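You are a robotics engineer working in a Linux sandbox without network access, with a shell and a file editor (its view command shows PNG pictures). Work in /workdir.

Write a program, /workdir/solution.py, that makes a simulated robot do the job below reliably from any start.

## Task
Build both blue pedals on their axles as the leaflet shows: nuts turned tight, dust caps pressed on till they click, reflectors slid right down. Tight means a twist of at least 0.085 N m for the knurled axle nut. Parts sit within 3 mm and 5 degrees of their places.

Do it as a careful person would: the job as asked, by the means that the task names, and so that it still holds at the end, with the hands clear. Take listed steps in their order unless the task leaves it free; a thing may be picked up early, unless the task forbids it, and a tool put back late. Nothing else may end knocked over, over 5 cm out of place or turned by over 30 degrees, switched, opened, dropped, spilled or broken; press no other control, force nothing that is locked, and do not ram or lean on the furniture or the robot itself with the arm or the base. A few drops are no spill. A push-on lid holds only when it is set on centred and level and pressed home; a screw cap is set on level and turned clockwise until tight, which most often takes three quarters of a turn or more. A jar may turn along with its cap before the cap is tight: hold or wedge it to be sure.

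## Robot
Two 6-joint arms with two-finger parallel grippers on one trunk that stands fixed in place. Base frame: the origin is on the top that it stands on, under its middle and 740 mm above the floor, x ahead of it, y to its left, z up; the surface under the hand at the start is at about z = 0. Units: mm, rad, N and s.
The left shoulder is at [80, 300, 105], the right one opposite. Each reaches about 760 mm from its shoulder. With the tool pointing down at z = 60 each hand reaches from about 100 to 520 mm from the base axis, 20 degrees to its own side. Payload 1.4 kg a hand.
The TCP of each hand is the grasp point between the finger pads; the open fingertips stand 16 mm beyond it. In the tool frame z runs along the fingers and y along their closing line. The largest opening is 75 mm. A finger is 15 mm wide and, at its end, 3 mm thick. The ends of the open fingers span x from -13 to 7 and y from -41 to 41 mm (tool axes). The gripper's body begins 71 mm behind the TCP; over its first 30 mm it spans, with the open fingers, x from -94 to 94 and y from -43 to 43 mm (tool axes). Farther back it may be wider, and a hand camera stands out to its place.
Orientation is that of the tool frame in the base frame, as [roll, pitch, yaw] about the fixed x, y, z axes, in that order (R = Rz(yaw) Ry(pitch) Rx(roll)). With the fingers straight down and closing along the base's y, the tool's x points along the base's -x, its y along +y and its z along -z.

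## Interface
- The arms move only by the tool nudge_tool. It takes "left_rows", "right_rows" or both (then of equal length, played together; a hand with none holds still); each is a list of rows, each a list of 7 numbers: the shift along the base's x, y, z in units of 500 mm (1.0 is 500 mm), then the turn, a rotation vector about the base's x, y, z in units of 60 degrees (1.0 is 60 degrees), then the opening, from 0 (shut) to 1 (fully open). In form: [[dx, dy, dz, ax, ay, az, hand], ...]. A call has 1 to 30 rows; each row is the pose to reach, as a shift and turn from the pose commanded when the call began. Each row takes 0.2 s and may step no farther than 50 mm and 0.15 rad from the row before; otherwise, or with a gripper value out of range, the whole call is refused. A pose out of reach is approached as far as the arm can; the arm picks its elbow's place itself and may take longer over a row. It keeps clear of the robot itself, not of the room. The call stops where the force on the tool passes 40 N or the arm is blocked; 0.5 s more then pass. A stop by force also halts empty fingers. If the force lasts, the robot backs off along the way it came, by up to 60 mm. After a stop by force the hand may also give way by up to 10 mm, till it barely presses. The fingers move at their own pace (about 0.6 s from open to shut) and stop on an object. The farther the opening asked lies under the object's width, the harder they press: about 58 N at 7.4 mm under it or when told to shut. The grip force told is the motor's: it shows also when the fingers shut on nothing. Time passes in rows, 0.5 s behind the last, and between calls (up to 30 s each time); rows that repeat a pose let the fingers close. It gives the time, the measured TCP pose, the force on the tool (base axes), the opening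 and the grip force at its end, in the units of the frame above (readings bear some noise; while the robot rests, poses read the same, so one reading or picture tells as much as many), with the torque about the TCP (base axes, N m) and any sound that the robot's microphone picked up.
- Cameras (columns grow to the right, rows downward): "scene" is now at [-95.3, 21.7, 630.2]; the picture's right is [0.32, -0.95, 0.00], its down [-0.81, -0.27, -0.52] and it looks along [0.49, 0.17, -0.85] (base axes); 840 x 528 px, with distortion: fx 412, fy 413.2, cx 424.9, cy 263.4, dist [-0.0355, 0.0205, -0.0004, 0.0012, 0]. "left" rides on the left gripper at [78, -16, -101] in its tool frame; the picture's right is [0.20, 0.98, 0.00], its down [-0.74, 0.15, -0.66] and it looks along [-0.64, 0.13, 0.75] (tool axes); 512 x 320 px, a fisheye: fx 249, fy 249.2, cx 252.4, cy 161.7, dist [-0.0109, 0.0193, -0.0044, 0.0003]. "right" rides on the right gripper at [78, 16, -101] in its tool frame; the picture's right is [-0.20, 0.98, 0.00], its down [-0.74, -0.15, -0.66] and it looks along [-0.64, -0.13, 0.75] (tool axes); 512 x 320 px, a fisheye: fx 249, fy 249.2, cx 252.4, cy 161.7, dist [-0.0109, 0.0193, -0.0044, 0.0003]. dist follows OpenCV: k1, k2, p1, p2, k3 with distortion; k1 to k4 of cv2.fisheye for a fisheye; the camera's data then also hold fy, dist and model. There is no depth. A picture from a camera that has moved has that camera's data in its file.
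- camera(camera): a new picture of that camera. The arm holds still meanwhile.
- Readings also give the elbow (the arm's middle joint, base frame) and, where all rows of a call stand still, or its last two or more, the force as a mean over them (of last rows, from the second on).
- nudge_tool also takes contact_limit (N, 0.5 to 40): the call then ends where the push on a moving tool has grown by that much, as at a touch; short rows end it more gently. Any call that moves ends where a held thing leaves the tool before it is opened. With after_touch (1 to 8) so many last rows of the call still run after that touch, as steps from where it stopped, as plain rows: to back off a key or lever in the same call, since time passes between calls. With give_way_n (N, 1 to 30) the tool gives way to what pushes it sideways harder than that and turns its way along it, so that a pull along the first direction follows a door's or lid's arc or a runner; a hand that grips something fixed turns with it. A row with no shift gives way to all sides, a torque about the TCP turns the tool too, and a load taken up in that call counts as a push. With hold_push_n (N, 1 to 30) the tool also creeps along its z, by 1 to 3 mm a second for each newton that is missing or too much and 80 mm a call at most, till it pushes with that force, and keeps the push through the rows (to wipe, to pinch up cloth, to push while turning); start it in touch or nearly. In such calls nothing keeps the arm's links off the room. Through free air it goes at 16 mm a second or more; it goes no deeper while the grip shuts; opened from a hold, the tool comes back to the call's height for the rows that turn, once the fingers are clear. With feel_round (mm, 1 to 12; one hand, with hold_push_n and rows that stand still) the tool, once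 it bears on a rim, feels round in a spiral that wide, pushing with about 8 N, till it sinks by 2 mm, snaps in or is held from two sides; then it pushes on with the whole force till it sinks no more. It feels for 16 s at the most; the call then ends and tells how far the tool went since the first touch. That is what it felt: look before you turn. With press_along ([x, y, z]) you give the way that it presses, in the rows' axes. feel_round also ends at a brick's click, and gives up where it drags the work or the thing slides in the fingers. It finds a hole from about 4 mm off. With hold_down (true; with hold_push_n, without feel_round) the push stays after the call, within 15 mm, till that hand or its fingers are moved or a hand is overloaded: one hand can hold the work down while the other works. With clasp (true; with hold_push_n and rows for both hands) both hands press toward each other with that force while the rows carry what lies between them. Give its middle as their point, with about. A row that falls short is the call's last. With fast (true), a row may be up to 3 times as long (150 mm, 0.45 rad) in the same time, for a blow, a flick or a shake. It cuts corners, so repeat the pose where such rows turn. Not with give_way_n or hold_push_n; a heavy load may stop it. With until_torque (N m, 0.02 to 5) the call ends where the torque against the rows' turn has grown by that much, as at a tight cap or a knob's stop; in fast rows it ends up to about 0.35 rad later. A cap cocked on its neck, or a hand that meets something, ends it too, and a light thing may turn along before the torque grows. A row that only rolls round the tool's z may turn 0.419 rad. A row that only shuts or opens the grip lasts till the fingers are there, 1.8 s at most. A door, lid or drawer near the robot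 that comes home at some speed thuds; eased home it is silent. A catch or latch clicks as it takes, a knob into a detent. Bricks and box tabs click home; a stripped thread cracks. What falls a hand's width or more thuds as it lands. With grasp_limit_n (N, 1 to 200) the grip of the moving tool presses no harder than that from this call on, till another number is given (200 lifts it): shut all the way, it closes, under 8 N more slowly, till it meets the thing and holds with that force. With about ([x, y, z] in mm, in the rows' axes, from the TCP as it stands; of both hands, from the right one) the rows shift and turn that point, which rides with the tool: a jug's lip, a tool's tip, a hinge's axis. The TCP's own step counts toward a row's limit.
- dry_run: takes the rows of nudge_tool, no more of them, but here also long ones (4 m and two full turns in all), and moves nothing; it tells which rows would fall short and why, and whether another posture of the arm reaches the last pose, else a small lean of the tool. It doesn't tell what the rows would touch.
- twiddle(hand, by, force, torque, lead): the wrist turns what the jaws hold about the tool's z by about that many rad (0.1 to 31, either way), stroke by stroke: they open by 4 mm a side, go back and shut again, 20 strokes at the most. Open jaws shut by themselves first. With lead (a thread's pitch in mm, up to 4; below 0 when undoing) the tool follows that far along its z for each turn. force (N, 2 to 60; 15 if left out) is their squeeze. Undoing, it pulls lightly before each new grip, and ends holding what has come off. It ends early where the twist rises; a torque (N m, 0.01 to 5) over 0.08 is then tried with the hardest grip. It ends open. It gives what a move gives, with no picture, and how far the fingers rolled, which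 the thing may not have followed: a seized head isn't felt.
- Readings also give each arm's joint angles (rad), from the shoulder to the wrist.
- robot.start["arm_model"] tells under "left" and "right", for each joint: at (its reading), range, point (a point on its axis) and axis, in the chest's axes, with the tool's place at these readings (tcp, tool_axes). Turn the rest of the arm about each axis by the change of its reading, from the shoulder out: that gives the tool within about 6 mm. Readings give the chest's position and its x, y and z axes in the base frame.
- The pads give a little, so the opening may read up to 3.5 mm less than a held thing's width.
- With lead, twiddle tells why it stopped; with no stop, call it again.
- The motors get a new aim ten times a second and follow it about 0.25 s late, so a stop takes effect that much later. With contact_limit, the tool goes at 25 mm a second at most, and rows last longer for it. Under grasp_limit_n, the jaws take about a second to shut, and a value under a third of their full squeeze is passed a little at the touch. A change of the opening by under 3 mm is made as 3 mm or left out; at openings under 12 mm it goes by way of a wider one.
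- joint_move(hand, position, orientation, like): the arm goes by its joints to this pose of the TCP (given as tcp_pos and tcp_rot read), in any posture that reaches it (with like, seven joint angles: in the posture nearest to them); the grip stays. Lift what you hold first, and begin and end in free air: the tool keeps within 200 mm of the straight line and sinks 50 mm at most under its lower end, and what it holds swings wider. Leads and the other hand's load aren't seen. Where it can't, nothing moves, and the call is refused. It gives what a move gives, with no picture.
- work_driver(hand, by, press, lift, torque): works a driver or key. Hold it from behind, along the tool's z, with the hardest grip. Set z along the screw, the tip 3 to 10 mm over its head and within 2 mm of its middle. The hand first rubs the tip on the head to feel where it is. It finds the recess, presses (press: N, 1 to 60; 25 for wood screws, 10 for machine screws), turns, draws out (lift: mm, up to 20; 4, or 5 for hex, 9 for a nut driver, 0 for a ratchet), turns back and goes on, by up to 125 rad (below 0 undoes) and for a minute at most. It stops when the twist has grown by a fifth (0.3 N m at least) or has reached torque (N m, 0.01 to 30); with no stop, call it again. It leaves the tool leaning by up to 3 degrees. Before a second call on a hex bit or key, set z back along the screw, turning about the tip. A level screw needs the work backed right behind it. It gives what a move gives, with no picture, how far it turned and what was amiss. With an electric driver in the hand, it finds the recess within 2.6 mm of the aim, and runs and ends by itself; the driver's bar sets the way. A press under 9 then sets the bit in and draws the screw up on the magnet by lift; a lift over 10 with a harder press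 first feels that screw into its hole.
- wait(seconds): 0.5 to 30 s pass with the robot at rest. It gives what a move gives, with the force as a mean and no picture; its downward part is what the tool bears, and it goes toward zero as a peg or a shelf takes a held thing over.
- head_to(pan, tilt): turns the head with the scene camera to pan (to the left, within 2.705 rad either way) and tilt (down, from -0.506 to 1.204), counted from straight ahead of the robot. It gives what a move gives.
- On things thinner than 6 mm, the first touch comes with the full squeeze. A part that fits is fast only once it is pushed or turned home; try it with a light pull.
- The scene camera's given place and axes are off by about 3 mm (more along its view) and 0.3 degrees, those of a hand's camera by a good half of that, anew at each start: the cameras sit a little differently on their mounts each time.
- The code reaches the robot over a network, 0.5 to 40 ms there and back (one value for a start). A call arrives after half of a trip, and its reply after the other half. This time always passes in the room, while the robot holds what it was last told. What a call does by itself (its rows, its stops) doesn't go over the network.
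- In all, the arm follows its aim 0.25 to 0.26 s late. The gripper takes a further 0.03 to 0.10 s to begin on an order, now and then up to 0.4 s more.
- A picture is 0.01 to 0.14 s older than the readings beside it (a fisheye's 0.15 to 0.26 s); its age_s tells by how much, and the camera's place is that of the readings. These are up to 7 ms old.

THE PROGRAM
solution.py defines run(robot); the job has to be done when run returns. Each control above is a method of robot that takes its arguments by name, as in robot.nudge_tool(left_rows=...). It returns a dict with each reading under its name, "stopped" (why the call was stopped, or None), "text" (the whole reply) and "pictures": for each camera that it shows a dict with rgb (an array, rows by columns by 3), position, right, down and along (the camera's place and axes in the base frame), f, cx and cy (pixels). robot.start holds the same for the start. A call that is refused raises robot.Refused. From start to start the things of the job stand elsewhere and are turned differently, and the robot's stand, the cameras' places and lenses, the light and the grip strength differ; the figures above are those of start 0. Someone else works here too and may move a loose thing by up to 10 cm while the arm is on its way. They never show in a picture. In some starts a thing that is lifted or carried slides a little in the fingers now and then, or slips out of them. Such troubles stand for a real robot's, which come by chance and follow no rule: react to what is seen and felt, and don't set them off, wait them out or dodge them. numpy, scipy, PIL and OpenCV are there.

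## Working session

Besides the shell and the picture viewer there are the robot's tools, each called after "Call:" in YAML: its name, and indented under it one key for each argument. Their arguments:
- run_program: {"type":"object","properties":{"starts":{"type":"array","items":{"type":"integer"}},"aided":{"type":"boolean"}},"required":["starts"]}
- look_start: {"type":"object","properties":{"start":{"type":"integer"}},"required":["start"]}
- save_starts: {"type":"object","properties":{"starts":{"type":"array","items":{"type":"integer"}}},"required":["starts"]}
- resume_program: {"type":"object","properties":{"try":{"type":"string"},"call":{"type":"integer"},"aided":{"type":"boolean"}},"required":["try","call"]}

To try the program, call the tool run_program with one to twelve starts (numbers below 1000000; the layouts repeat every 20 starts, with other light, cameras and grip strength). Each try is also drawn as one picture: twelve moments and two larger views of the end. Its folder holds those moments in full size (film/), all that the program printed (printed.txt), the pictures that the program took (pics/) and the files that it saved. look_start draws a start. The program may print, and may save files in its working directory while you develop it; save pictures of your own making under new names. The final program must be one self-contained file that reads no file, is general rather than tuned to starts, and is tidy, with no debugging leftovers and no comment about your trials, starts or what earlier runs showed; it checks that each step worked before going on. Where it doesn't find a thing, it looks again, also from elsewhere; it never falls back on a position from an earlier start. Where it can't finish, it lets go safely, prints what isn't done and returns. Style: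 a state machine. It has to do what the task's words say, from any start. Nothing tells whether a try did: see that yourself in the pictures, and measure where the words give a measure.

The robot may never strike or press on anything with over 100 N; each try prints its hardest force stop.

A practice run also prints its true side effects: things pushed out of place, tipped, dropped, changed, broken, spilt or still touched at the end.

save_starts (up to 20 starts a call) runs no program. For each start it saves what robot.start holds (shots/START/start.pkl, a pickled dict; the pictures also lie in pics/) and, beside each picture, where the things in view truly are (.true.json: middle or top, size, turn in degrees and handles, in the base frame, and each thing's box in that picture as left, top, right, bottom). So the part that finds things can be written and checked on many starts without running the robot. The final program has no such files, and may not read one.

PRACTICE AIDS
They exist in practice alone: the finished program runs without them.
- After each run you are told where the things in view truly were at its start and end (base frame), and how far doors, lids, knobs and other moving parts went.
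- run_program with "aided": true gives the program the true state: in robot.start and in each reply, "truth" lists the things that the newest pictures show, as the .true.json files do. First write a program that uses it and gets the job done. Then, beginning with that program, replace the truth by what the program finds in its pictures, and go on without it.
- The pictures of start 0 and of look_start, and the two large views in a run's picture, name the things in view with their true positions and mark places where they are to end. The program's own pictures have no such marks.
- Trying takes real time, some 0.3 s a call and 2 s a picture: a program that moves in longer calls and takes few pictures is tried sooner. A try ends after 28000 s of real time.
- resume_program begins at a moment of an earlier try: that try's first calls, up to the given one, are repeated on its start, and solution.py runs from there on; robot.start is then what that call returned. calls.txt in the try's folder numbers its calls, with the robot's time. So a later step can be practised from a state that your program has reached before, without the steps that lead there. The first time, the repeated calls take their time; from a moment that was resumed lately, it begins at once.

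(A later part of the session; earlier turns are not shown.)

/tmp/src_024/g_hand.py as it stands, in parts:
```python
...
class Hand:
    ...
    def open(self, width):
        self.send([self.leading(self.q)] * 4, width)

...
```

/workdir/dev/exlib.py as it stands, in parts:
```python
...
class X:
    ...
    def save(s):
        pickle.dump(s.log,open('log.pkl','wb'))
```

```bash
cd /workdir; cat src/d_world.py src/e_find.py
```

```text
# ---------------------------------------------------------------- what is known of the room

class Thing:
    """A shape at a pose on its carrier: the table (None), a hand (its side) or another thing."""

    def __init__(self, kind, shape=None, carrier=None):
        self.kind, self.shape, self.base, self.carrier = kind, shape or SHAPES[kind], frame(), carrier


class Edges:
    """Edge samples of several things in one picture."""

    def __init__(self, table):
        self.points, self.tangents, self.weights = table[:, :3], table[:, 3:6], table[:, 6]
        self.channels, self.kinds, self.owners = table[:, 7:].astype(int).T
        self.count = len(table)

    def values(self, picture, pixels, blur=0.0):
        """Each sample's own channel at its row of pixels."""
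        values = np.zeros(pixels.shape[:2], np.float32)
        for index, channel in enumerate(Picture.CHANNELS):
            chosen = self.channels == index
            if chosen.any():
                values[chosen] = sampled(picture.plane(channel, blur), pixels[chosen])
        return values

    def best_channel(self, values):
        """A point that is sought in several channels counts by the best of them."""
        same = np.unique(np.c_[self.points, self.owners], axis=0, return_inverse=True)[1].ravel()
        best = np.zeros(self.count)
        np.maximum.at(best, same, values)
        return best[same]

    def responses(self, step, stripe):
        kinds = self.kinds[:, None]
        return np.select([kinds == STRIPE, kinds == CHANGES], [stripe, 0.7 * np.abs(step)], kinds * step)


class World:
    """One Gaussian estimate of the arms' errors, the cameras' mounts and the things' poses."""

    ARM_ERRORS = {"zero": ([0.0] * 6, [0.02, 0.015, 0.025, 0.04, 0.035, 0.04]),
                  "flex": ([0, 0.0008, 0.002, 0.003, 0, 0], [1e-6, 0.0005, 0.001, 0.003, 1e-6, 1e-6]),
                  "play": (Arm.BACKLASH, [0.0012, 0.0007, 0.0006, 0.001, 0.001, 0.0009]),
                  "foot": ([5.0, 0, -2, 0, -0.01, 0], [6, 4, 4, 0.008, 0.012, 0.001]),
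                  "mount": ([0.0] * 6, [1.8, 1.8, 2.5, 0.003, 0.003, 0.003]),
                  "slack": ([0.0] * 6, [0.0012, 0.0007, 0.0008, 0.0012, 0.0012, 0.0012])}
    CONTRAST = 22.0

    def __init__(self, start):
        self.arms = {side: Arm(start, side) for side in SIDES}
        self.x, self.covariance, self.blocks = np.zeros(0), np.zeros((0, 0)), {}
        self.things, self.mounts, self.fingers, self.table_colours = [], {}, {}, {}
        self.clutter, self.misses = 0.0, []
        self.forget("scene", [3, 3, 4, 0.005, 0.005, 0.005])
        for side, arm in self.arms.items():
            for name, (mean, spread) in self.ARM_ERRORS.items():
                self.forget((side, name), spread, mean)
            self.mounts[side] = inverse(arm.pose(arm.q)) @ Picture(side, start["pictures"][side]).told
            self.fingers[side] = [Thing("finger", FINGERS[sign], side) for sign in (-1, 1)]

    # ---- the estimate

    def forget(self, key, spread, mean=0.0):
        """Start a block of six unknowns afresh."""
        if key not in self.blocks:
            self.blocks[key] = np.arange(6) + len(self.x)
            self.x, self.covariance = np.pad(self.x, (0, 6)), np.pad(self.covariance, (0, 6))
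        block = self.blocks[key]
        self.x[block] = mean
        self.covariance[block], self.covariance[:, block] = 0, 0
        self.covariance[block, block] = np.square(spread) + 1e-12

    def loosen(self, key, spread, about=np.eye(4)):
        """Allow for an unknown shift and turn, along and about the axes of a frame on the thing."""
        axes, block = about[:3, :3], self.blocks[key]
        modes = np.block([[axes, np.cross(about[:3, 3], axes.T).T], [np.zeros((3, 3)), axes]]) * spread
        self.covariance[np.ix_(block, block)] += modes @ modes.T

    def moved(self, side, turned):
        """The small errors of the joints change as these turn."""
        block, spread = self.blocks[side, "slack"], np.array(self.ARM_ERRORS["slack"][1])
        kept = np.exp(-np.minimum(np.abs(turned) / 0.03, 0.12) - np.abs(turned).max() / 0.4)
        self.x[block] *= kept
        self.covariance[block] *= kept[:, None]
        self.covariance[:, block] *= kept
        self.loosen((side, "slack"), spread * np.sqrt(1 - kept ** 2))

    def read(self, side, reply, commands=()):
        """Take in an arm's readings after a call."""
        arm, before = self.arms[side], self.arms[side].q
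        arm.read(reply)
        arm.take_up_play(before, commands)
        self.moved(side, arm.q - before)

    def known(self, *kinds):
        return [thing for thing in self.things if thing.kind in kinds]

    def refuted(self, kind, places):
        """Whether a hand has twice failed to find this kind of thing at these places."""
        return sum(np.linalg.norm(places - place, axis=-1) < 10 for other, place in self.misses if other == kind) > 1

    def put(self, thing, base, spread, carrier=None):
        thing.base, thing.carrier = base, carrier
        self.forget(thing, spread)
        if thing not in self.things:
            self.things.append(thing)
        return thing

    def drop(self, thing):
        """Take a thing out of the estimate."""
        if thing in self.things:
            self.things.remove(thing)
            block = self.blocks.pop(thing)
            self.x = np.delete(self.x, block)
            self.covariance = np.delete(np.delete(self.covariance, block, 0), block, 1)
            self.blocks = {key: other - 6 * (other > block[0]) for key, other in self.blocks.items()}

    # ---- poses

    def foot(self, side, x):
        place = self.arms[side].foot
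        return frame(place) @ nudged(x[self.blocks[side, "foot"]]) @ frame(-place)

    def joint_errors(self, side, q, x):
        zero, flex, slack = (x[self.blocks[side, name]] for name in ("zero", "flex", "slack"))
        return zero + slack + flex * self.arms[side].weight_torque(q)

    def angles(self, side, x=None):
        """The angles of an arm's links: its readings, and the play of its joints."""
        return self.arms[side].q + self.arms[side].play * (self.x if x is None else x)[self.blocks[side, "play"]]

    def tool_at(self, side, q, x=None):
        """True pose of the tool at these angles."""
        x = self.x if x is None else x
        return self.foot(side, x) @ self.arms[side].pose(q + self.joint_errors(side, q, x))

    def joints_for(self, side, goal, seed=None):
        """Angles at which the tool truly has this pose, or None."""
        q = self.arms[side].joints_for(inverse(self.foot(side, self.x)) @ goal, seed)
        if q is None:
            return None
        return q - self.joint_errors(side, q - self.joint_errors(side, q, self.x), self.x)

    def pose(self, what, x=None):
        """Pose of the table (None), a hand, a thing or the camera that took a picture."""
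        x = self.x if x is None else x
        if what is None:
            return frame()
        if isinstance(what, str):
            return self.tool_at(what, self.angles(what, x), x)
        if isinstance(what, Thing):
            own = nudged(x[self.blocks[what]]) if what in self.blocks else frame()
            return self.pose(what.carrier, x) @ what.base @ own
        if what.name == "scene":
            return what.told @ nudged(x[self.blocks["scene"]])
        return self.pose(what.name, x) @ self.mount(what.name, x)

    def mount(self, side, x=None):
        return self.mounts[side] @ nudged((self.x if x is None else x)[self.blocks[side, "mount"]])

    def slopes(self, what, known):
        """How the pose of something shifts and turns with each unknown."""
        if what in known:
            return known[what]
        slopes, pose = np.zeros((6, len(self.x))), self.pose(what)
        keys, carrier = [], None
        if isinstance(what, str):
            keys = [(what, name) for name in self.ARM_ERRORS if name != "mount"]
        elif isinstance(what, Thing):
            keys, carrier = [what] * (what in self.blocks), what.carrier
        elif what is not None:
            keys, carrier = (["scene"], None) if what.name == "scene" else ([(what.name, "mount")], what.name)
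        if carrier is not None:
            slopes += self.slopes(carrier, known)
            slopes[:3] += np.cross(slopes[3:].T, pose[:3, 3] - self.pose(carrier)[:3, 3]).T
        for index in (index for key in keys for index in self.blocks[key]):
            x = self.x.copy()
            x[index] += 1e-6
            other = self.pose(what, x)
            spin = other[:3, :3] @ pose[:3, :3].T
            slopes[:, index] = np.r_[other[:3, 3] - pose[:3, 3], spin[2, 1], spin[0, 2], spin[1, 0]] * 1e6
        known[what] = slopes
        return slopes

    # ---- seeing

    def picture(self, name, data):
        picture = Picture(name, data)
        for side in SIDES:
            for finger, sign in zip(self.fingers[side], (-1, 1)):
                finger.base = frame((0, sign * self.arms[side].width / 2, 0))
        grid = np.mgrid[150:500:14, -250:330:14, 0:1].reshape(3, -1).T
        camera = self.pose(picture)
        pixels = picture.pixels(carry(inverse(camera), grid))
        pixels = pixels[picture.shows(pixels, 20)]
        pixels = pixels[np.isinf(self.depth(picture, picture.rays(pixels), self.x))]
        if len(pixels) > 150:
            self.table_colours[name] = np.median(sampled(picture.rgb, pixels[None])[0], axis=0)
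        picture.balance(self.table_colours.get(name, Picture.TABLE))
        return picture

    def depth(self, picture, rays, x, things=None):
        """How far rays of a camera go till they meet a known thing."""
        camera, depth = self.pose(picture, x), np.full(len(rays), np.inf)
        for thing in (self.things if things is None else things) + self.fingers.get(picture.name, []):
            view = inverse(self.pose(thing, x)) @ camera
            depth = np.minimum(depth, thing.shape.hit(view[:3, 3], rays @ view[:3, :3].T))
        return depth

    @staticmethod
    def projected(picture, view, points, tangents):
        """Pixels of edge points, and the way in across each edge."""
        pixels = picture.pixels(carry(view, points))
        along = unit(picture.pixels(carry(view, points + 0.05 * tangents)) - pixels)
        return pixels, np.c_[along[:, 1], -along[:, 0]]

    def edges(self, picture, things, x):
        """The edge samples that a picture should show of these things."""
        tables, rays, needs = [np.zeros((0, 10))], [np.zeros((0, 3, 3))], [np.zeros((0, 3))]
        probes = np.array([-2.2, 0.35, 2.2, -0.35])[:, None]
        for owner, thing in enumerate(things):
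            shape, view = thing.shape, inverse(self.pose(picture, x)) @ self.pose(thing, x)
            eye = inverse(view)[:3, 3]
            groups = [(np.vstack([solid.trace(eye) for solid in solids]), channel, kind, solids)
                      for solids, channel, kind in shape.outlines]
            marks = shape.far_marks if np.linalg.norm(eye) > 0.8 * picture.focal[0] else shape.marks
            groups += [(loop[unit(eye - loop[:, :3])[:, 2] > 0.2], channel, kind, None)
                       for loop, channel, kind in marks]
            for table, channel, kind, solids in groups:
                pixels, inward = self.projected(picture, view, table[:, :3], table[:, 3:6])
                shown = picture.shows(pixels)
                table, pixels, inward = table[shown], pixels[shown], inward[shown]
                fan = picture.rays((pixels[:, None] + probes * inward[:, None]).reshape(-1, 2))
                far = np.linalg.norm(table[:, :3] - eye, axis=1)
                need, fan = far[:, None] * [0.96, 0.985, 0.96], fan.reshape(-1, 4, 3)
                if solids:
                    own = shape.hit(eye, fan.reshape(-1, 3) @ view[:3, :3], solids).reshape(-1, 4)
                    flip = np.isfinite(own[:, 0])
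                    table[flip, 3:6] *= -1
                    own[flip], fan[flip] = own[flip][:, [2, 3, 0, 1]], fan[flip][:, [2, 3, 0, 1]]
                    need[:, 1:] = own[:, 1:3] - 0.5
                    rim = (np.isfinite(own) == [False, True, True, False]).all(1)
                    table, fan, need = table[rim], fan[rim], need[rim]
                labels = (list(Picture.CHANNELS).index(channel), kind, owner)
                tables.append(np.c_[table, np.tile(labels, (len(table), 1))])
                rays.append(fan[:, :3])
                needs.append(need)
        depth = self.depth(picture, np.vstack(rays).reshape(-1, 3), x).reshape(-1, 3)
        return Edges(np.vstack(tables)[(depth > np.vstack(needs)).all(1)])

    def linearised(self, picture, things, edges, x, known):
        """Pixels of edge samples, the way in, their range, and their slopes by each unknown."""
        camera = self.pose(picture, x)
        pixels, inward = np.zeros((2, edges.count, 2))
        ranges, slopes = np.zeros(edges.count), np.zeros((edges.count, 2, len(x)))
        for owner, thing in enumerate(things):
            own, pose = edges.owners == owner, self.pose(thing, x)
            pixels[own], inward[own] = self.projected(picture, inverse(camera) @ pose,
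                                                      edges.points[own], edges.tangents[own])
            points = carry(pose, edges.points[own])
            ranges[own] = np.linalg.norm(points - camera[:3, 3], axis=1)
            gradient = np.stack([picture.pixels(carry(inverse(camera), points + step)) - pixels[own]
                                 for step in np.eye(3) * 0.01], axis=2) * 100
            for what, origin, sign in ((thing, pose[:3, 3], 1), (picture, camera[:3, 3], -1)):
                lever = np.cross((points - origin)[:, None], gradient)
                slopes[own] += sign * np.concatenate([gradient, lever], axis=2) @ self.slopes(what, known)
        return pixels, inward, ranges, slopes

    def search(self, picture, edges, pixels, inward, slopes):
        """The likeliest of many random tries, from coarse to fine, in units of the spread."""
        share = edges.weights / edges.weights.sum()
        rows = (slopes * np.sqrt(share)[:, None, None]).reshape(-1, slopes.shape[2])
        squares, modes = np.linalg.eigh(rows.T @ rows)
        sizes, modes = np.sqrt(np.abs(squares[:-9:-1])), modes.T[:-9:-1]
        if sizes[0] < 1.0:
            return np.zeros(slopes.shape[2])
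        random, shifts = np.random.default_rng(0), (slopes @ modes.T).astype(np.float32)
        blur, best, spread = max(1.0, sizes[0] / 3.5), np.zeros((1, len(sizes))), np.full(len(sizes), 1.3)
        for _ in range(3 + 2 * int(np.log2(blur) + 0.7)):
            tries = np.vstack([best, best[random.integers(len(best), size=700)]
                               + random.normal(size=(700, len(sizes))) * spread * (sizes > blur / 5)])
            places = pixels[:, None] + (shifts @ tries.T.astype(np.float32)).transpose(0, 2, 1)
            outer, middle, inner = (edges.values(picture, places + step * (blur + 0.5) * inward[:, None],
                                                 round(blur * 0.8, 1)) for step in (-1, 0, 1))
            fits = edges.responses(inner - outer, 3 * (2 * middle - inner - outer)) / self.CONTRAST
            scores = 2.5 * edges.weights @ np.tanh(np.maximum(fits, -0.3)) - (tries ** 2).sum(1) / 2
            best = tries[np.argsort(-scores)[:12]]
            spread, blur = np.minimum(0.6, 0.8 * blur / (sizes + 1e-9)), max(1.0, blur / 1.5)
        return best[0] @ modes

    def offsets(self, picture, edges, pixels, inward, reach):
        """How far in from each sample the picture has its edge, and how plainly."""
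        steps = np.arange(-reach - 3, reach + 3.1, 0.5)
        line = pixels[:, None] + steps[:, None] * inward[:, None]
        along = (inward[:, ::-1] * [1, -1])[:, None]
        profile = sum(edges.values(picture, line + side * along) for side in (-1, 0, 1)) / 3
        response = edges.responses(6 * gaussian_filter1d(profile, 1.3, order=1),
                                   -30 * gaussian_filter1d(profile, 2.0, order=2)) / self.CONTRAST
        before, here, after = response[:, 5:-7], response[:, 6:-6], response[:, 7:-5]
        merit = np.where((here > before) & (here >= after), np.tanh(here / 1.5), 0)
        peak = np.arange(edges.count), (merit * np.exp(-(steps[6:-6] / reach) ** 2)).argmax(1)
        bend = np.minimum(before + after - 2 * here, -1e-6)
        offsets = (steps[6:-6] + 0.25 * (before - after) / bend)[peak]
        return np.clip(offsets, -reach, reach), np.clip(2.2 * merit[peak] - 0.25, 0, 1)

    def fit(self, picture, things):
        """Fit things to a picture: the estimate, its covariance, and each thing's match and evidence."""
        z, information, known = np.zeros(len(self.x)), np.eye(len(self.x)), {}
        spread = np.sqrt(self.covariance.diagonal())[:, None]
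        root = spread * np.linalg.cholesky(self.covariance / spread / spread.T + 1e-8 * information)
        match, evidence = np.zeros((2, len(things)))
        for reach in (None, 3.5, 2.5, 2.0):
            x = self.x + root @ z
            if reach != 2.0:
                edges = self.edges(picture, things, x)
            if edges.count < 4:
                return self.x, self.covariance, match * 0, evidence * 0
            pixels, inward, ranges, slopes = self.linearised(picture, things, edges, x, known)
            if reach is None:
                z = self.search(picture, edges, pixels, inward, slopes @ root)
                continue
            offsets, plain = self.offsets(picture, edges, pixels, inward, reach)
            rows = np.einsum("ij,ijk->ik", inward, slopes) @ root
            noise = np.hypot(0.25, 0.15 * picture.focal[0] / ranges)
            targets, misses = offsets + rows @ z, offsets
            for scale in (reach, reach / 2, reach / 3.5):
                weights = edges.weights * plain / noise ** 2 / (1 + (misses / scale) ** 2) ** 2
                information = np.eye(len(z)) + rows.T @ (rows * weights[:, None])
                z = np.linalg.solve(information, rows.T @ (weights * targets))
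                misses = targets - rows @ z
            evidence = np.bincount(edges.owners, edges.weights, len(things))
            hits = edges.best_channel(edges.weights * plain * np.exp(-(misses / (2.5 * noise)) ** 2))
            match = np.bincount(edges.owners, hits, len(things)) / (evidence + 1e-9)
        covariance = root @ np.linalg.solve(information, root.T)
        return self.x + root @ z, (covariance + covariance.T) / 2, match, evidence

    def observe(self, picture, things, least=0.45):
        """Take in what a picture shows of things; tells how well each one matched."""
        x, covariance, match, evidence = self.fit(picture, things)
        good = [thing for thing, value in zip(things, match) if value > least]
        if good and (evidence[match <= least] > 0).any():
            x, covariance, _, _ = self.fit(picture, good)
        if good:
            self.x, self.covariance = x, covariance
        return dict(zip(things, zip(match, evidence)))

    def in_sight(self, picture, thing):
        return self.edges(picture, [thing], self.x).weights.sum() > 3

    def seek(self, picture, thing, spread, about=np.eye(4), gain=0.08, refine=True, least=0.4):
        """Fit one thing, as shifted if it then matches better by gain; tells whether it is seen."""
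        least = max(least, 0.5 * (thing.kind == "body"))
        before = self.x, self.covariance.copy()
        *still, match, _ = self.fit(picture, [thing])
        self.loosen(thing, spread, about)
        *moved, better, evidence = self.fit(picture, [thing])
        has_moved = better[0] > max(least, match[0] + gain) and evidence[0] > 2
        self.x, self.covariance = moved if has_moved else still if refine and match[0] > least else before
        return has_moved or match[0] > least


# ---------------------------------------------------------------- finding things on the table

CELL = 2.0
TABLE_GRID = np.mgrid[70:650:CELL, -440:440:CELL].transpose(1, 2, 0)

# kind: channel, its change from the table's value, and the height, length and width of the patch that it makes
PATCHES = {"jig": ("wood", 30, 19, 260, 64), "rack": ("wood", 25, 10, 370, 36), "body": ("blue", 90, 40, 70, 36),
           "cap": ("wood", -50, 12, 26, 26), "nut": ("steel", 25, 8, 16, 16), "red": ("red", 12, 7, 20, 20),
           "green": ("green", 12, 6, 18, 18), "reflector": ("orange", 50, 25, 16, 16)}


def relief(world, things):
    """How high these things stand in each cell."""
    heights = np.zeros(TABLE_GRID.shape[:2], np.float32)
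    for thing in things:
        pose = world.pose(thing)
        for solid in thing.shape.solids:
            corners, patch = carry(pose, solid.corners), np.zeros_like(heights)
            cells = np.int32((corners[:, :2] - TABLE_GRID[0, 0])[:, ::-1] / CELL * 16)
            cv2.fillConvexPoly(patch, cv2.convexHull(cells), corners[:, 2].max(), shift=4)
            heights = np.maximum(heights, patch)
    return heights


def top_view(world, picture, heights):
    """Evenly lit colours at these heights, the cells that no known thing hides, and how unlike the table they are."""
    shape = TABLE_GRID.shape[:2]
    rays = carry(inverse(world.pose(picture)), np.dstack([TABLE_GRID, np.broadcast_to(heights, shape)]).reshape(-1, 3))
    pixels = picture.pixels(rays)
    to_parts, depth = (world.depth(picture, unit(rays), world.x, world.known(*kinds)) for kinds in (GRIPS, BOARDS))
    free = (picture.shows(pixels) & np.isinf(to_parts) & (depth > np.linalg.norm(rays, axis=1) + 5)).reshape(shape)
    colours = sampled(picture.rgb, pixels.reshape(TABLE_GRID.shape))
    smooth = cv2.GaussianBlur(colours, (0, 0), 1.0)
    unlike = np.abs(smooth @ Picture.CHANNELS["steel"]) * Picture.TABLE.sum() / (smooth.sum(2) + 10)
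    bare = np.float32(free & np.isinf(depth).reshape(shape) & (unlike < 14))[..., None]
    around = cv2.blur(np.dstack([colours * bare, bare]), (61, 61)) + 0.01 * np.r_[Picture.TABLE, 1]
    return np.float32(colours * Picture.TABLE * around[..., 3:] / around[..., :3]), free, unlike


def clutter_heights(world, picture):
    """A careful guess of how high unknown things stand: leaflets rise steeply, the rest lies low."""
    colours, free, unlike = top_view(world, picture, 0.0)
    free = cv2.erode(np.uint8(free), np.ones((7, 7)))
    strange = cv2.morphologyEx(free * (unlike > 24), cv2.MORPH_OPEN, np.ones((4, 4)))
    paper = strange * (colours.min(2) > 115) * (TABLE_GRID[..., 0] > 400)
    paper, leaflets = cv2.morphologyEx(paper, cv2.MORPH_OPEN, np.ones((6, 6))), np.zeros_like(strange)
    for outline in cv2.findContours(paper, cv2.RETR_EXTERNAL, cv2.CHAIN_APPROX_SIMPLE)[0]:
        if cv2.contourArea(outline) > 400:
            cv2.fillConvexPoly(leaflets, cv2.convexHull(outline), 1)
    return 25.0 * (strange | leaflets) + 3.5 * CELL * cv2.distanceTransform(leaflets, cv2.DIST_L2, 3)


def seeds(world, picture, kind, count):
    """Poses at which a view from above has the patch that a kind of thing would make."""
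    channel, change, height, length, width = PATCHES[kind]
    floors = relief(world, world.known(*BOARDS)) * (length < 30)
    colours, free, unlike = top_view(world, picture, floors + height)
    view = np.float32(np.clip((colours - Picture.TABLE) @ Picture.CHANNELS[channel] / change, -0.3, 1) * free)
    crowd = np.maximum(view, cv2.morphologyEx(np.uint8(free & (unlike > 24)), cv2.MORPH_OPEN, np.ones((14, 14))))
    reach = int(length / 2 / CELL) + 8
    cells = np.mgrid[-reach:reach + 1, -reach:reach + 1].transpose(1, 2, 0) * CELL
    yaws = [0.0] if length == width else np.arange(0, np.pi, 24 / length)
    scores = []
    for yaw in yaws:
        beyond = np.abs(cells @ turn(UP * yaw)[:2, :2]) - [length / 2, width / 2]
        beyond = np.linalg.norm(cells, axis=2) - length / 2 if length == width else beyond.max(2)
        inner, outer = beyond < 0, (beyond > 3) & (beyond < 12)
        scores.append(cv2.filter2D(view, -1, inner / inner.sum()) - cv2.filter2D(crowd, -1, outer / outer.sum()))
    open_table = cv2.dilate(np.float32(world.clutter), np.ones((length // 8,) * 2)) < 50
    open_table &= (floors < 25) & (np.abs(TABLE_GRID[..., 1]) < 385)
    best, turned = np.max(scores, axis=0) * open_table, np.argmax(scores, axis=0)
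    best = np.where(world.refuted(kind, TABLE_GRID), 0, best)
    for _ in range(count):
        cell = np.unravel_index(best.argmax(), best.shape)
        if best[cell] < 0.15:
            return
        yield upright(*TABLE_GRID[cell], floors[cell], yaws[turned[cell]])
        best[np.linalg.norm(TABLE_GRID - TABLE_GRID[cell], axis=2) < width] = 0


def on_table(shift, yaw):
    """Spread of a thing that stands on the table."""
    return [shift, shift, 0.02, 1e-4, 1e-4, yaw]


def find(world, picture, thing):
    """Take a thing into the world where it matches a picture best; tells whether it is there."""
    kind, best = thing.kind, (0.5, None)
    spread = {"jig": on_table(4, 0.04), "rack": [14, 5, 0.02, 1e-4, 1e-4, 0.04], "body": on_table(8, 0.25),
              "reflector": on_table(8, 0.4)}.get(kind, on_table(4, 1e-4))
    turns = np.arange(4) * np.pi / 4 if kind in ("body", "reflector") else [0.0]
    taken = [world.pose(other)[:2, 3] for other in world.known(*GRIPS) if kind in GRIPS]
    for seed in list(seeds(world, picture, kind, 16 if len(turns) == 1 else 4)):
        for yaw in turns:
            world.put(thing, seed @ upright(0, 0, 0, yaw), spread)
            x, _, match, evidence = world.fit(picture, [thing])
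            score, pose = match[0] * evidence[0] / (evidence[0] + 1), world.pose(thing, x)
            if score > best[0] and all(np.linalg.norm(pose[:2, 3] - place) > 15 for place in taken):
                best = score, pose
        if best[0] > 0.65:
            break
    world.drop(thing)
    if best[1] is not None:
        world.observe(picture, [world.put(thing, best[1], spread)], 0.0)
    return best[1] is not None
```

```bash
cd /workdir; python3 -c "
from PIL import Image, ImageDraw
d='runs/024_start205/pics/'
ns=['667_left','756_left','765_left','802_right','809_right','824_right','831_right','834_right','838_left','857_left','866_left','876_left','885_left','895_left','904_left','914_left','923_left','932_left','954_left','969_left','1003_left','1024_left','1046_left','1067_left','1089_left','1107_left','1136_left','1155_left']
W=7
im=Image.new('RGB',(W*280,4*300))
for i,n in enumerate(ns):
    a=Image.open(d+n+'.png').crop((186,40,326,190)).resize((280,300),Image.LANCZOS)
    ImageDraw.Draw(a).text((3,3),n,fill=(255,255,0))
    im.paste(a,(280*(i%W),300*(i//W)))
im.save('/tmp/v.png')
"; sed -n 860,905p runs/024_start205/calls.txt | tr '\n' ';'
```

```text
860 1464.2 s nudge_tool;861 1465.6 s nudge_tool;862 1465.6 s camera;863 1472.1 s nudge_tool;864 1474.0 s nudge_tool;865 1480.2 s nudge_tool;866 1481.5 s nudge_tool;867 1487.7 s nudge_tool;868 1489.7 s nudge_tool;869 1495.8 s nudge_tool;870 1497.2 s nudge_tool;871 1497.2 s camera;872 1500.9 s nudge_tool;873 1502.8 s nudge_tool;874 1506.1 s nudge_tool;875 1507.5 s nudge_tool;876 1510.8 s nudge_tool;877 1512.8 s nudge_tool;878 1516.1 s nudge_tool;879 1517.4 s nudge_tool;880 1520.8 s nudge_tool;881 1522.7 s nudge_tool;882 1526.1 s nudge_tool;883 1527.4 s nudge_tool;884 1530.7 s nudge_tool;885 1532.7 s nudge_tool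;886 1536.0 s nudge_tool;887 1537.3 s nudge_tool;888 1540.7 s nudge_tool;889 1542.6 s nudge_tool;890 1546.0 s nudge_tool;891 1547.3 s nudge_tool;892 1547.3 s camera;893 1550.9 s nudge_tool;894 1552.9 s nudge_tool;895 1556.4 s nudge_tool;896 1557.8 s nudge_tool;897 1559.7 s nudge_tool;898 1560.5 s joint_move;899 1561.2 s joint_move;900 1567.9 s nudge_tool;901 1569.6 s nudge_tool;902 1570.6 s head_to;903 1571.6 s wait;904 1571.6 s camera;905 1580.1 s nudge_tool;
```

View /tmp/v.png

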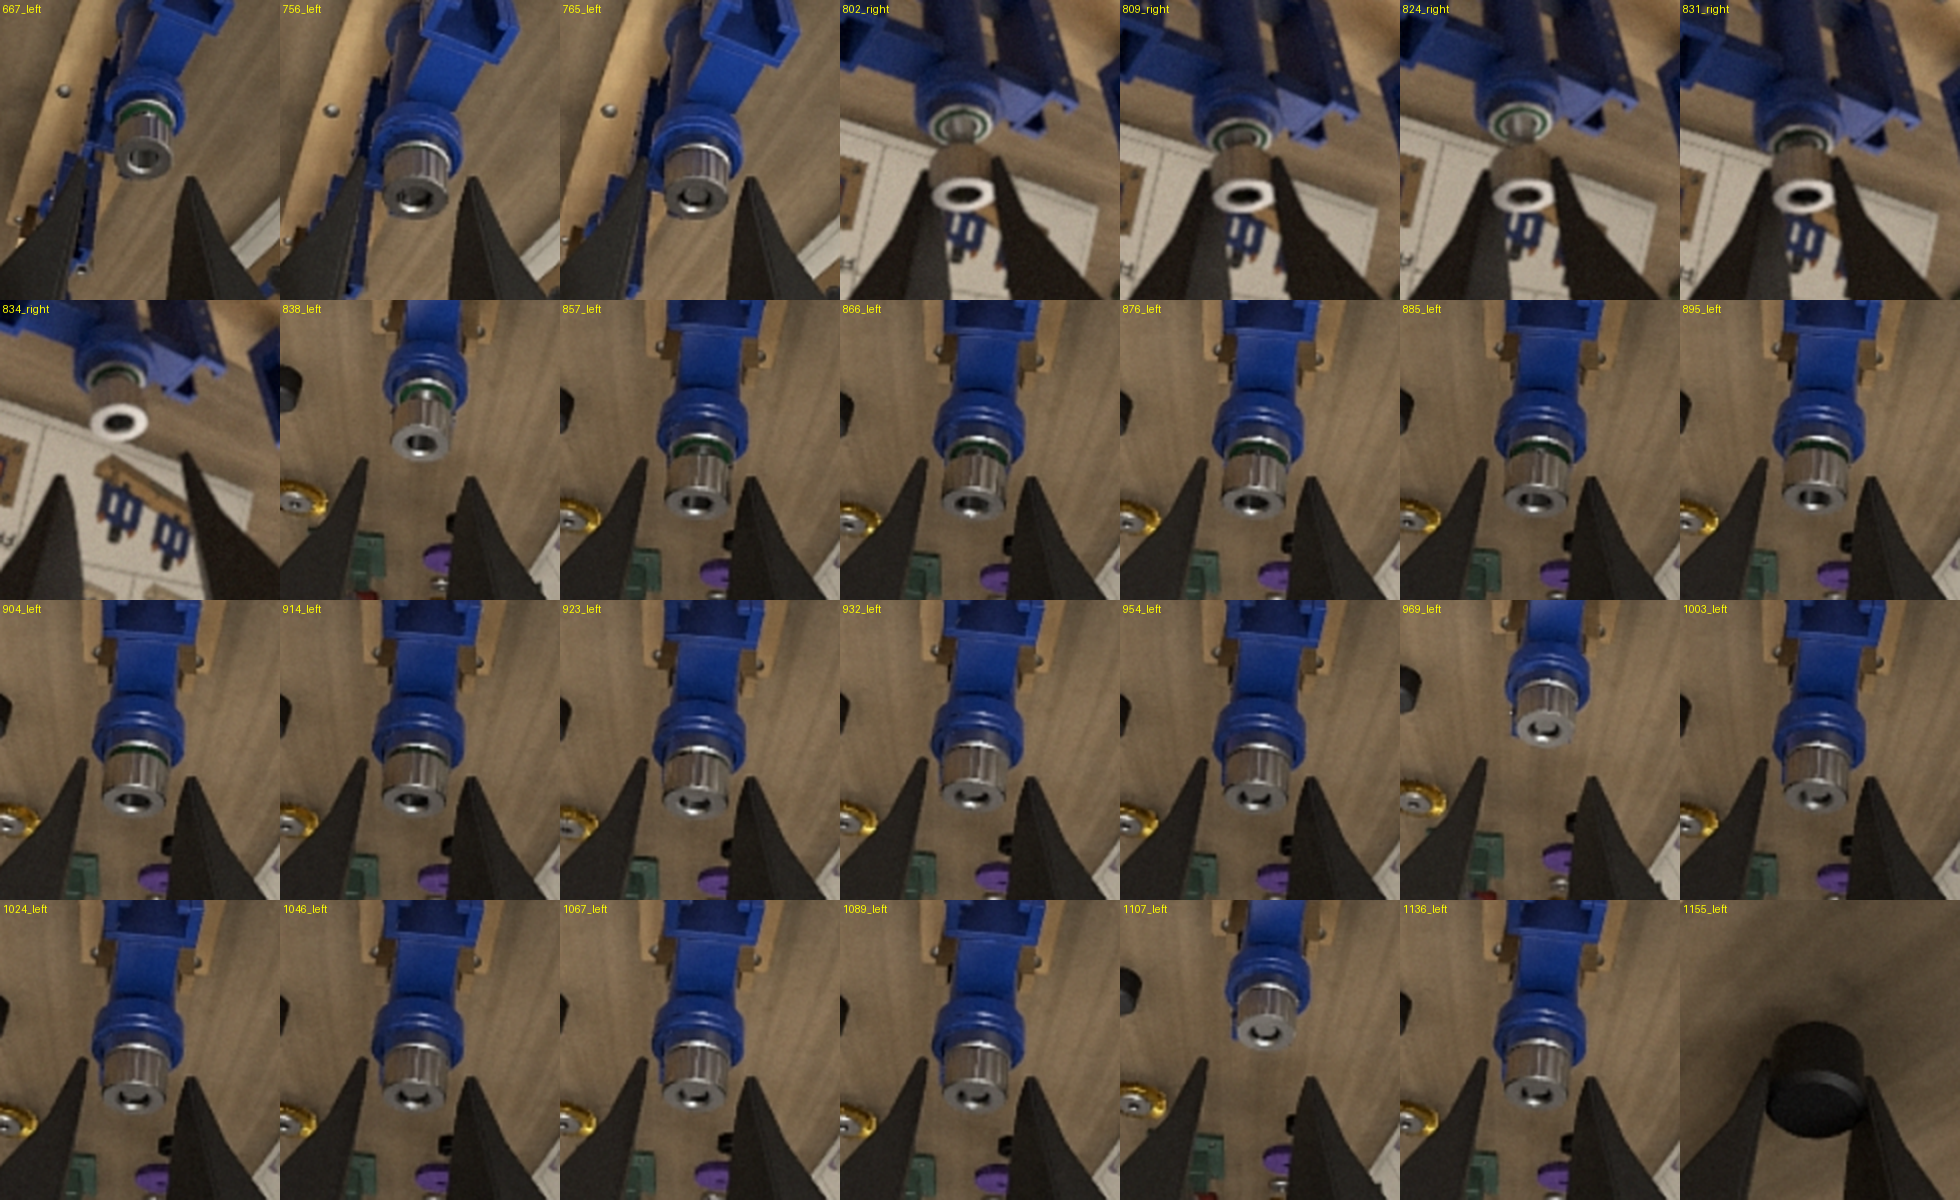

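```bash
cd /workdir; cat src/g_hand.py
```

```text
# ---------------------------------------------------------------- moving a hand

class Trouble(Exception):
    """A step did not go as planned."""


class Hand:
    """Moves one arm to true poses, making up for the friction and play of its soft joints."""

    DOWNWARD = np.array([1, 1, 1, -1, 1, 1])

    def __init__(self, robot, world, side):
        self.robot, self.world, self.side, self.arm = robot, world, side, world.arms[side]
        self.extra_lead = np.array([-Arm.BACKLASH, Arm.BACKLASH])
        self.held = None
        self.sounds, self.bumps = [], []

    @property
    def pose(self):
        return self.world.pose(self.side)

    @property
    def q(self):
        return self.world.angles(self.side)

    @property
    def own(self):
        """Pose of the held thing in the tool's axes."""
        return inverse(self.pose) @ self.world.pose(self.held)

    @property
    def pads(self):
        """The middle of the pads in the held thing's axes: y along their closing line, z along the thing."""
        tool = inverse(self.own)
        return upright(*carry(tool, (2, 0, 12)), np.arctan2(-tool[0, 1], tool[1, 1]))

    @property
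    def overhang(self):
        """How much lower on the held thing the fingertips are than planned."""
        return max(0.0, GRIPS[self.held.kind][0] - carry(inverse(self.own), (7, 0, 16))[2])

    @property
    def heard_click(self):
        return any("snap" in sound or "click" in sound for sound in self.sounds)

    def grips(self, thing):
        """Whether the fingers are as far apart as a thing is wide."""
        return -3.8 < self.arm.width - GRIPS[thing.kind][1] < 2

    def joints(self, pose, seed=None):
        q = self.world.joints_for(self.side, pose, self.q if seed is None else seed)
        if self.arm.room(q) < 0.005:
            raise Trouble("a pose is out of reach")
        return q

    def outlook(self, outward, reach, height, lean, roll=0):
        """Joint angles for a place about the arm's foot; degrees count away from the other arm."""
        heading, roll = np.radians([outward, roll]) * (1 if self.side == "left" else -1)
        place = carry(upright(*self.arm.foot[:2], 0, heading), (reach, 0, height))
        return self.arm.joints_for(frame(place, tool_axes(heading, np.radians(lean), roll)))

    def points(self, width=None):
        """Points of the gripper and of what it holds, in the tool's axes."""
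        points = gripper_points(self.side, self.arm.width if width is None else width)
        if self.held:
            edges = np.vstack([solid.edges[::3, :3] for solid in self.held.shape.solids])
            points = np.vstack([points, carry(self.own, edges)])
        return points

    # ---- commands

    def leading(self, q, ways=0.0):
        """The command that draws each joint to q from one side, or lets it rest there."""
        low, high = self.extra_lead
        command = q - Arm.SAG + (high + low) / 2 + ways * (self.arm.friction(q) + (high - low) / 2)
        return np.clip(command, self.arm.limits[:, 0] + 0.003, self.arm.limits[:, 1] - 0.003)

    def learn(self, goal, ways):
        """Lead further next time where a sliding joint fell short."""
        miss = difference(self.arm.pose(goal), self.arm.pose(self.q))
        if np.linalg.norm(miss[:3]) > 22 or np.linalg.norm(miss[3:]) > 0.1:
            self.arm.in_step = False
            raise Trouble("something holds the arm back")
        short = np.clip(goal - self.q, -0.008, 0.008) * np.abs(ways)
        self.extra_lead[np.int32(ways > 0), range(6)] += short / 5
        self.extra_lead = np.clip(self.extra_lead, -0.018, 0.018)

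    def send(self, commands, opening=None, **options):
        """Play joint commands as rows; a stop resets the commands of both arms."""
        arm, steps, last = self.arm, [], self.arm.command
        arm.opening = arm.opening if opening is None else opening
        for command in commands:
            step = difference(arm.pose(command), arm.pose(last))
            count = int(max(np.linalg.norm(step[:3]) / 32, np.linalg.norm(step[3:]) / 0.11,
                            np.abs(command - last).max() / 0.13)) + 1
            steps += list(np.linspace(last, command, count + 1)[1:])
            last = command
        for first in range(0, len(steps), 30):
            part = steps[first:first + 30]
            rows = arm.rows(part, [arm.opening] * len(part))
            reply = self.robot.nudge_tool(**{self.side + "_rows": rows}, **options)
            self.world.read(self.side, reply, part)
            self.sounds.append(str(reply.get("heard")))
            if reply["stopped"] or "out of reach" in reply["text"]:
                for each in self.world.arms.values():
                    each.command, each.in_step = each.q, False
                raise Trouble(reply["stopped"] or "the arm fell short")
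            arm.command = part[-1]
        return reply

    def get_in_step(self, q):
        """Give the arm an absolute command, so that the rows count from a known one."""
        told = self.arm.pose(q)
        reply = self.robot.joint_move(hand=self.side, position=told[:3, 3].tolist(),
                                      orientation=Rotation.from_matrix(told[:3, :3]).as_euler("xyz").tolist(),
                                      like=np.insert(q, 2, 0.0).tolist())
        self.world.read(self.side, reply)
        self.arm.command, self.arm.in_step = q, True

    def meets_robot(self, q):
        """Whether the robot would stop short of these joint angles, to keep clear of its own body."""
        above = self.lifted(q, 80) - np.eye(6)[2] * 0.2
        rows = self.arm.rows([above, self.leading(q, 1.5 * self.DOWNWARD)], [45, 45])
        return "body" in self.robot.dry_run(**{self.side + "_rows": rows})["text"]

    def follow(self, path, opening=None, rest=3):
        """Draw the joints along a path; tells the reply and the way that each joint went last."""
        place, ways, commands = self.q, np.zeros(6), []
        for index, q in enumerate(path):
            ahead = path[min(index + 2, len(path) - 1)] - place
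            wanted = np.sign(np.where(np.abs(q - place) > 0.002, q - place, ahead * (np.abs(ahead) > 0.002)))
            ways = np.where(wanted != 0, wanted, ways)
            if not commands:
                commands.append(self.leading(place, 0.85 * ways))
            place = np.where(ways != 0, q, place)
            commands.append(self.leading(place, ways))
        return self.send(commands + commands[-1:] * rest, opening), ways

    # ---- moves

    def through(self, poses):
        """Move the tool through poses that lie close together."""
        path = [self.q]
        for pose in poses:
            path.append(self.joints(pose, path[-1]))
        return self.follow(path[1:])[0]

    def glide(self, goal, pace=4.0):
        """Move the tool straight to a pose."""
        first = self.pose
        step = difference(goal, first)
        count = int(max(np.linalg.norm(step[:3]), 150 * np.linalg.norm(step[3:])) / pace) + 1
        return self.through([between(first, goal, share) for share in np.linspace(0, 1, count + 1)[1:]])

    def lifted(self, q, rise):
        """Joint angles with the tool higher up: straight above if the arm can, else by its shoulder."""
        tool = self.world.tool_at(self.side, q)
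        higher = self.world.joints_for(self.side, shifted(tool, UP * rise), q)
        if self.arm.room(higher) > min(0.05, self.arm.room(q) - 0.01):
            return higher
        return q - np.eye(6)[1] * rise / max(np.linalg.norm((tool[:3, 3] - self.arm.foot)[:2]), 200)

    def rise(self, least=0.0):
        """Draw the tool and what it holds up out of whatever is round them."""
        gap = Room(self.world).gaps(carry(self.pose, self.points()))[2]
        rises = np.linspace(0, max(least, 8 - gap), int(max(least, 8 - gap) / 6) + 2)[1:]
        if rises[-1] > 0:
            self.follow([self.lifted(self.q, rise) for rise in rises])

    def comes_loose(self):
        """Pull lightly; tells whether the held thing follows."""
        self.relax()
        before = self.pose[2, 3]
        self.follow([self.lifted(self.q, rise) for rise in (5, 10, 15, 20)])
        if self.pose[2, 3] > before + 7:
            return True
        self.relax()
        return False

    def route(self, goal, opening):
        """Corners of a way over everything between, and over where a pedal body might have been put."""
        room, start = Room(self.world), self.q
        points = np.vstack([self.points(), self.points(opening)])

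        def placed(q):
            return carry(self.world.tool_at(self.side, q), points)

        firsts, lasts = ([self.lifted(q, max(0, height - placed(q)[:, 2].min())) for height in range(90, 280, 15)]
                         for q in (start, goal))
        pairs = sorted(product(range(len(firsts)), repeat=2), key=lambda pair: (max(pair), -min(pair)))
        shares = np.linspace(0, 1, int(np.abs(goal - start).max() / 0.03) + 2)
        for margin, (first, last) in product((16, 6), ((firsts[i], lasts[j]) for i, j in pairs)):
            ends = [min(room.clearance(placed(q)), margin) for q in (start, goal)]
            needed = np.interp(shares, (0, 0.15, 0.85, 1), (ends[0], margin, margin, ends[1]))
            if all(room.clearance(placed(first + (last - first) * share)) >= least
                   for share, least in zip(shares, needed)):
                return [start, first, last, goal]
        raise Trouble("no free way")

    def travel(self, goal, opening=None):
        """Go to joint angles through free air."""
        corners = self.route(goal, opening)
        legs = [(one, other) for one, other in zip(corners, corners[1:]) if np.abs(other - one).max() > 1e-3]
        path = [q for one, other in legs
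                for q in np.linspace(one, other, int(np.abs(other - one).max() / 0.07) + 2)[1:]]
        ways = self.follow(path or [goal], opening)[1]
        if legs:
            self.learn(goal, ways * (np.abs(goal - legs[-1][0]) > 0.03))

    def park(self):
        parked = self.outlook(20, 270, 215, 18)
        if np.abs(parked - self.q).max() > 0.08:
            self.travel(parked)

    def settle(self, goal, within, point=(0, 0, 10), tries=8):
        """Come down to a pose, each joint from its side, till a point of the tool is where it should be."""
        q, ways = self.joints(goal), self.DOWNWARD
        for attempt in range(tries):
            back, end = q - 0.012 * ways, self.leading(q, ways)
            self.send([self.leading(back, -ways)] * 2 + list(np.linspace(self.leading(back, ways), end, 4)) + [end] * 3)
            self.learn(q, ways)
            miss = carry(self.pose, point) - carry(goal, point)
            if np.linalg.norm(miss * (1, 1, 0.4)) < within * (1 + attempt / tries):
                break

    def press(self, goal, force):
        """Push the held thing straight down where it stands, by bending each joint as that force would."""
        q = self.joints(goal)
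        levers = self.arm.jacobian(q, carry(self.arm.pose(q), self.own[:3, 3]))[2] / 1000
        command = self.leading(q, self.DOWNWARD * [0, 1, 1, 1, 0, 0]) - force * levers / Arm.STIFFNESS
        return self.send(list(np.linspace(self.arm.command, command, 4)[1:]) + [command] * 3)

    def relax(self):
        """Stop pushing."""
        self.send(list(np.linspace(self.arm.command, self.leading(self.q), 6)[1:]) + [self.leading(self.q)])
        self.send([self.leading(self.q)] * 2)

    def shut(self, force):
        self.send([self.leading(self.q)] * 7, 0, grasp_limit_n=force)

    def open(self, width):
        self.send([self.leading(self.q)] * 4, width)

    def take(self, thing):
        """From now on a thing rides between the pads, square to them."""
        picture = self.look(thing)
        own = inverse(self.pose) @ self.world.pose(thing)
        axes = turn(np.cross(own[:3, 2], unit(own[:3, 2] * (1, 0, 1)))) @ own[:3, :3]
        if thing.kind == "reflector":
            axes = turn(np.cross(axes[:, 0], (0, np.sign(axes[1, 0]), 0))) @ axes
        pinched = UP * (GRIPS[thing.kind][0] + 3)
        base = frame(carry(own, pinched) * (1, 0, 1) - axes @ pinched, axes)
        self.held = self.world.put(thing, base, [0, 0, 0, 0, 0, 0.02], self.side)
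        self.world.loosen(thing, [0.6, 0.15, 0.3, 0.003, 0.01 if thing.kind == "body" else 0.004, 0.003], self.pads)
        self.world.observe(picture, [thing])

    # ---- looking

    def look(self, without=None):
        """Take a picture, and take in what it shows of the known things."""
        picture = self.world.picture(self.side, self.robot.camera(camera=self.side)["pictures"][self.side])
        things = [thing for thing in self.world.things if thing is not without]
        self.world.observe(picture, things + self.world.fingers[self.side])
        return picture

    def watch(self):
        """Look, and see whether the held thing has slid."""
        if not self.grips(self.held):
            raise Trouble("the " + self.held.kind + " has slipped out")
        picture = self.look(self.held)
        slides = ((1.5, 4, 0.06), (4, 6.5, 0.2)) if self.held.kind in OBLONG else ((0.9, 1.3, 0.01), (1.5, 4, 0.01))
        for across, along, pitch in slides:
            spread = [across, 0.1, along, 0.003, pitch, 0.02]
            if self.world.seek(picture, self.held, spread, self.pads, gain=0.13, refine=False):
                break
```

```bash
cd /workdir; cat dev/rec.py; cat dev/build.sh; grep -n -i "tighten" runs/023_start152/notes.txt | head -20
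```

```text
import pickle, time
np.set_printoptions(precision=1, suppress=True, linewidth=200)
rad = np.radians; deg = np.degrees
PREFIX = None
_print = print
def print(*a, **k):
    if not Recorder.quiet: _print(*a, **k)
class Recorder:
    quiet = False; me = None
    def __init__(s, robot):
        s.r = robot; s.Refused = getattr(robot, 'Refused', ValueError); Recorder.me = s
        s.prefix = pickle.load(open('/workdir/runs/%s/log.pkl' % PREFIX[0], 'rb'))[:PREFIX[1] + 1] if PREFIX and type(robot).__name__ != 'Replay' else []
        s.start = s.prefix[0][2] if s.prefix else robot.start; s.log = [('start', {}, s.start)]; Recorder.quiet = bool(s.prefix); s.notes = []
    def __getattr__(s, name):
        def f(**k):
            if len(s.log) < len(s.prefix):
                assert s.prefix[len(s.log)][0] == name, ('prefix diverges', len(s.log)); rep = s.prefix[len(s.log)][2]
            else: rep = getattr(s.r, name)(**k)
            s.log.append((name, k, rep)); Recorder.quiet = len(s.log) < len(s.prefix)
            if rep.get('heard') or rep.get('stopped'): note('   !!', rep.get('heard'), rep.get('stopped'))
            return rep
        return f
def note(*a):
    r = Recorder.me; line = '#%d ' % (len(r.log) - 1) + ' '.join(str(v) for v in a); r.notes.append(line)
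    if type(r.r).__name__ in ('Replay', 'Dry'): print(line)
NAMES = {'large red bearing': 'red', 'small green bearing': 'green', 'pedal body': 'body', 'pedal reflector': 'reflector', 'knurled axle nut': 'nut', 'pedal dust cap': 'cap'}
def true_of(w, t):
    T = [u for u in Recorder.me.log[-1][2].get('truth', []) if NAMES.get(u['name']) == t.kind]
    if not T or t not in w.things: return ''
    p = w.pose(t); c = carry(p, (0, 0, {'red': 4, 'green': 3.5, 'body': 39, 'nut': 5.5, 'cap': 10.5, 'reflector': 32}[t.kind]))
    u = min(T, key=lambda u: np.linalg.norm(u['centre'] - c))
    return 'true-est %s z %s tilt %s est %.1f' % (u['centre'] - c, u.get('foot_top_z'), u.get('tilt'), deg(np.arccos(min(1, p[2, 2]))))
def _wrap_state(name):
    f = getattr(Job, name)
    def g(s):
        m = s.move
        note('==', name, '' if m is None or name not in ('approach', 'tighten') else '%s %s cost %.1f lean %.0f %.0f %.0f from %s' % (m.thing.kind, m.hand.side, m.cost, deg(m.lean), deg(m.first), deg(m.last), s.world.pose(m.thing)[:3, 3]))
        try: return f(s)
        except Exception as e: note('   XX', repr(e)); raise
    g.__name__ = name; setattr(Job, name, g)
for _n in 'unfold survey search calibrate approach grasp bring align insert press_home release check tamp set_down let_go tighten recover finish'.split(): _wrap_state(_n)
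_seek = World.seek; _fit = World.fit; FITS = []
def fit(w, *a):
    r = _fit(w, *a); FITS.extend(r[2][:1]); return r
World.fit = fit
_take = Hand.take
def take(h, t):
    b = h.world.pose(t); _take(h, t); note('   take', t.kind, '%.2f' % FITS[-1], 'at', h.world.pose(t)[:3, 3], 'moved', difference(h.world.pose(t), b)[:3], 'w', h.arm.width, h.arm.grip, true_of(h.world, t))
Hand.take = take
_learn = Hand.learn
def learn(h, goal, ways):
    if np.abs(goal - h.q).max() > 0.02: note('   short', (goal - h.q) * 1000, ways)
    _learn(h, goal, ways)
Hand.learn = learn
def seek(w, pic, t, *a, **k):
    b = w.pose(t); FITS.clear(); m = _seek(w, pic, t, *a, **k); d = difference(w.pose(t), b)
    note('   seek', t.kind, 'seen' if m else 'UNSEEN', '/'.join('%.2f' % v for v in FITS), 'at', w.pose(t)[:3, 3], 'moved', d[:3], deg(d[3:]), true_of(w, t))
    if type(Recorder.me.r).__name__ == 'Replay': Recorder.me.r.seen(w, pic, t.kind)
    return m
World.seek = seek
_glide = Hand.glide
def glide(h, goal, *a):
    r = _glide(h, goal, *a); note('   glide to z %.1f miss' % goal[2, 3], -difference(goal, h.pose)[:3], 'F', r[h.side + '_force'], 'w', h.arm.width); return r
Hand.glide = glide
_press = Hand.press
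def press(h, goal, force):
    r = _press(h, goal, force); note('   press', force, h.world.pose(h.held)[:3, 3], 'F', r[h.side + '_force']); return r
Hand.press = press
_open = Hand.open
def hopen(h, width):
    r = Recorder.me.log[-1][2]; note('   open', r.get(h.side + '_ft_torque'), 'grip', h.arm.grip, h.arm.width); return _open(h, width)
Hand.open = hopen
_run = run
def run(robot):
    r = Recorder(robot); t0 = time.time(); c0 = time.process_time()
    try: main(r) if 'main' in globals() else _run(r)
    finally:
        if type(robot).__name__ not in ('Replay', 'Dry'):
            pickle.dump(r.log, open('log.pkl', 'wb')); open('notes.txt', 'w').write('\n'.join(r.notes) + '\n'); print('real %.0f s, cpu %.0f s' % (time.time() - t0, time.process_time() - c0))
#!/bin/bash
cd /workdir; cat src/[a-z]_*.py dev/rec.py "$@" > solution.py; python3 -c "import ast;ast.parse(open('solution.py').read())"
203:#825 == tighten nut left cost 0.0 lean 12 -57 -177 from [387.6 132.2 125.5]
259:#966 == tighten nut right cost 0.0 lean 24 12 -108 from [387.8  -8.1 125.7]
```

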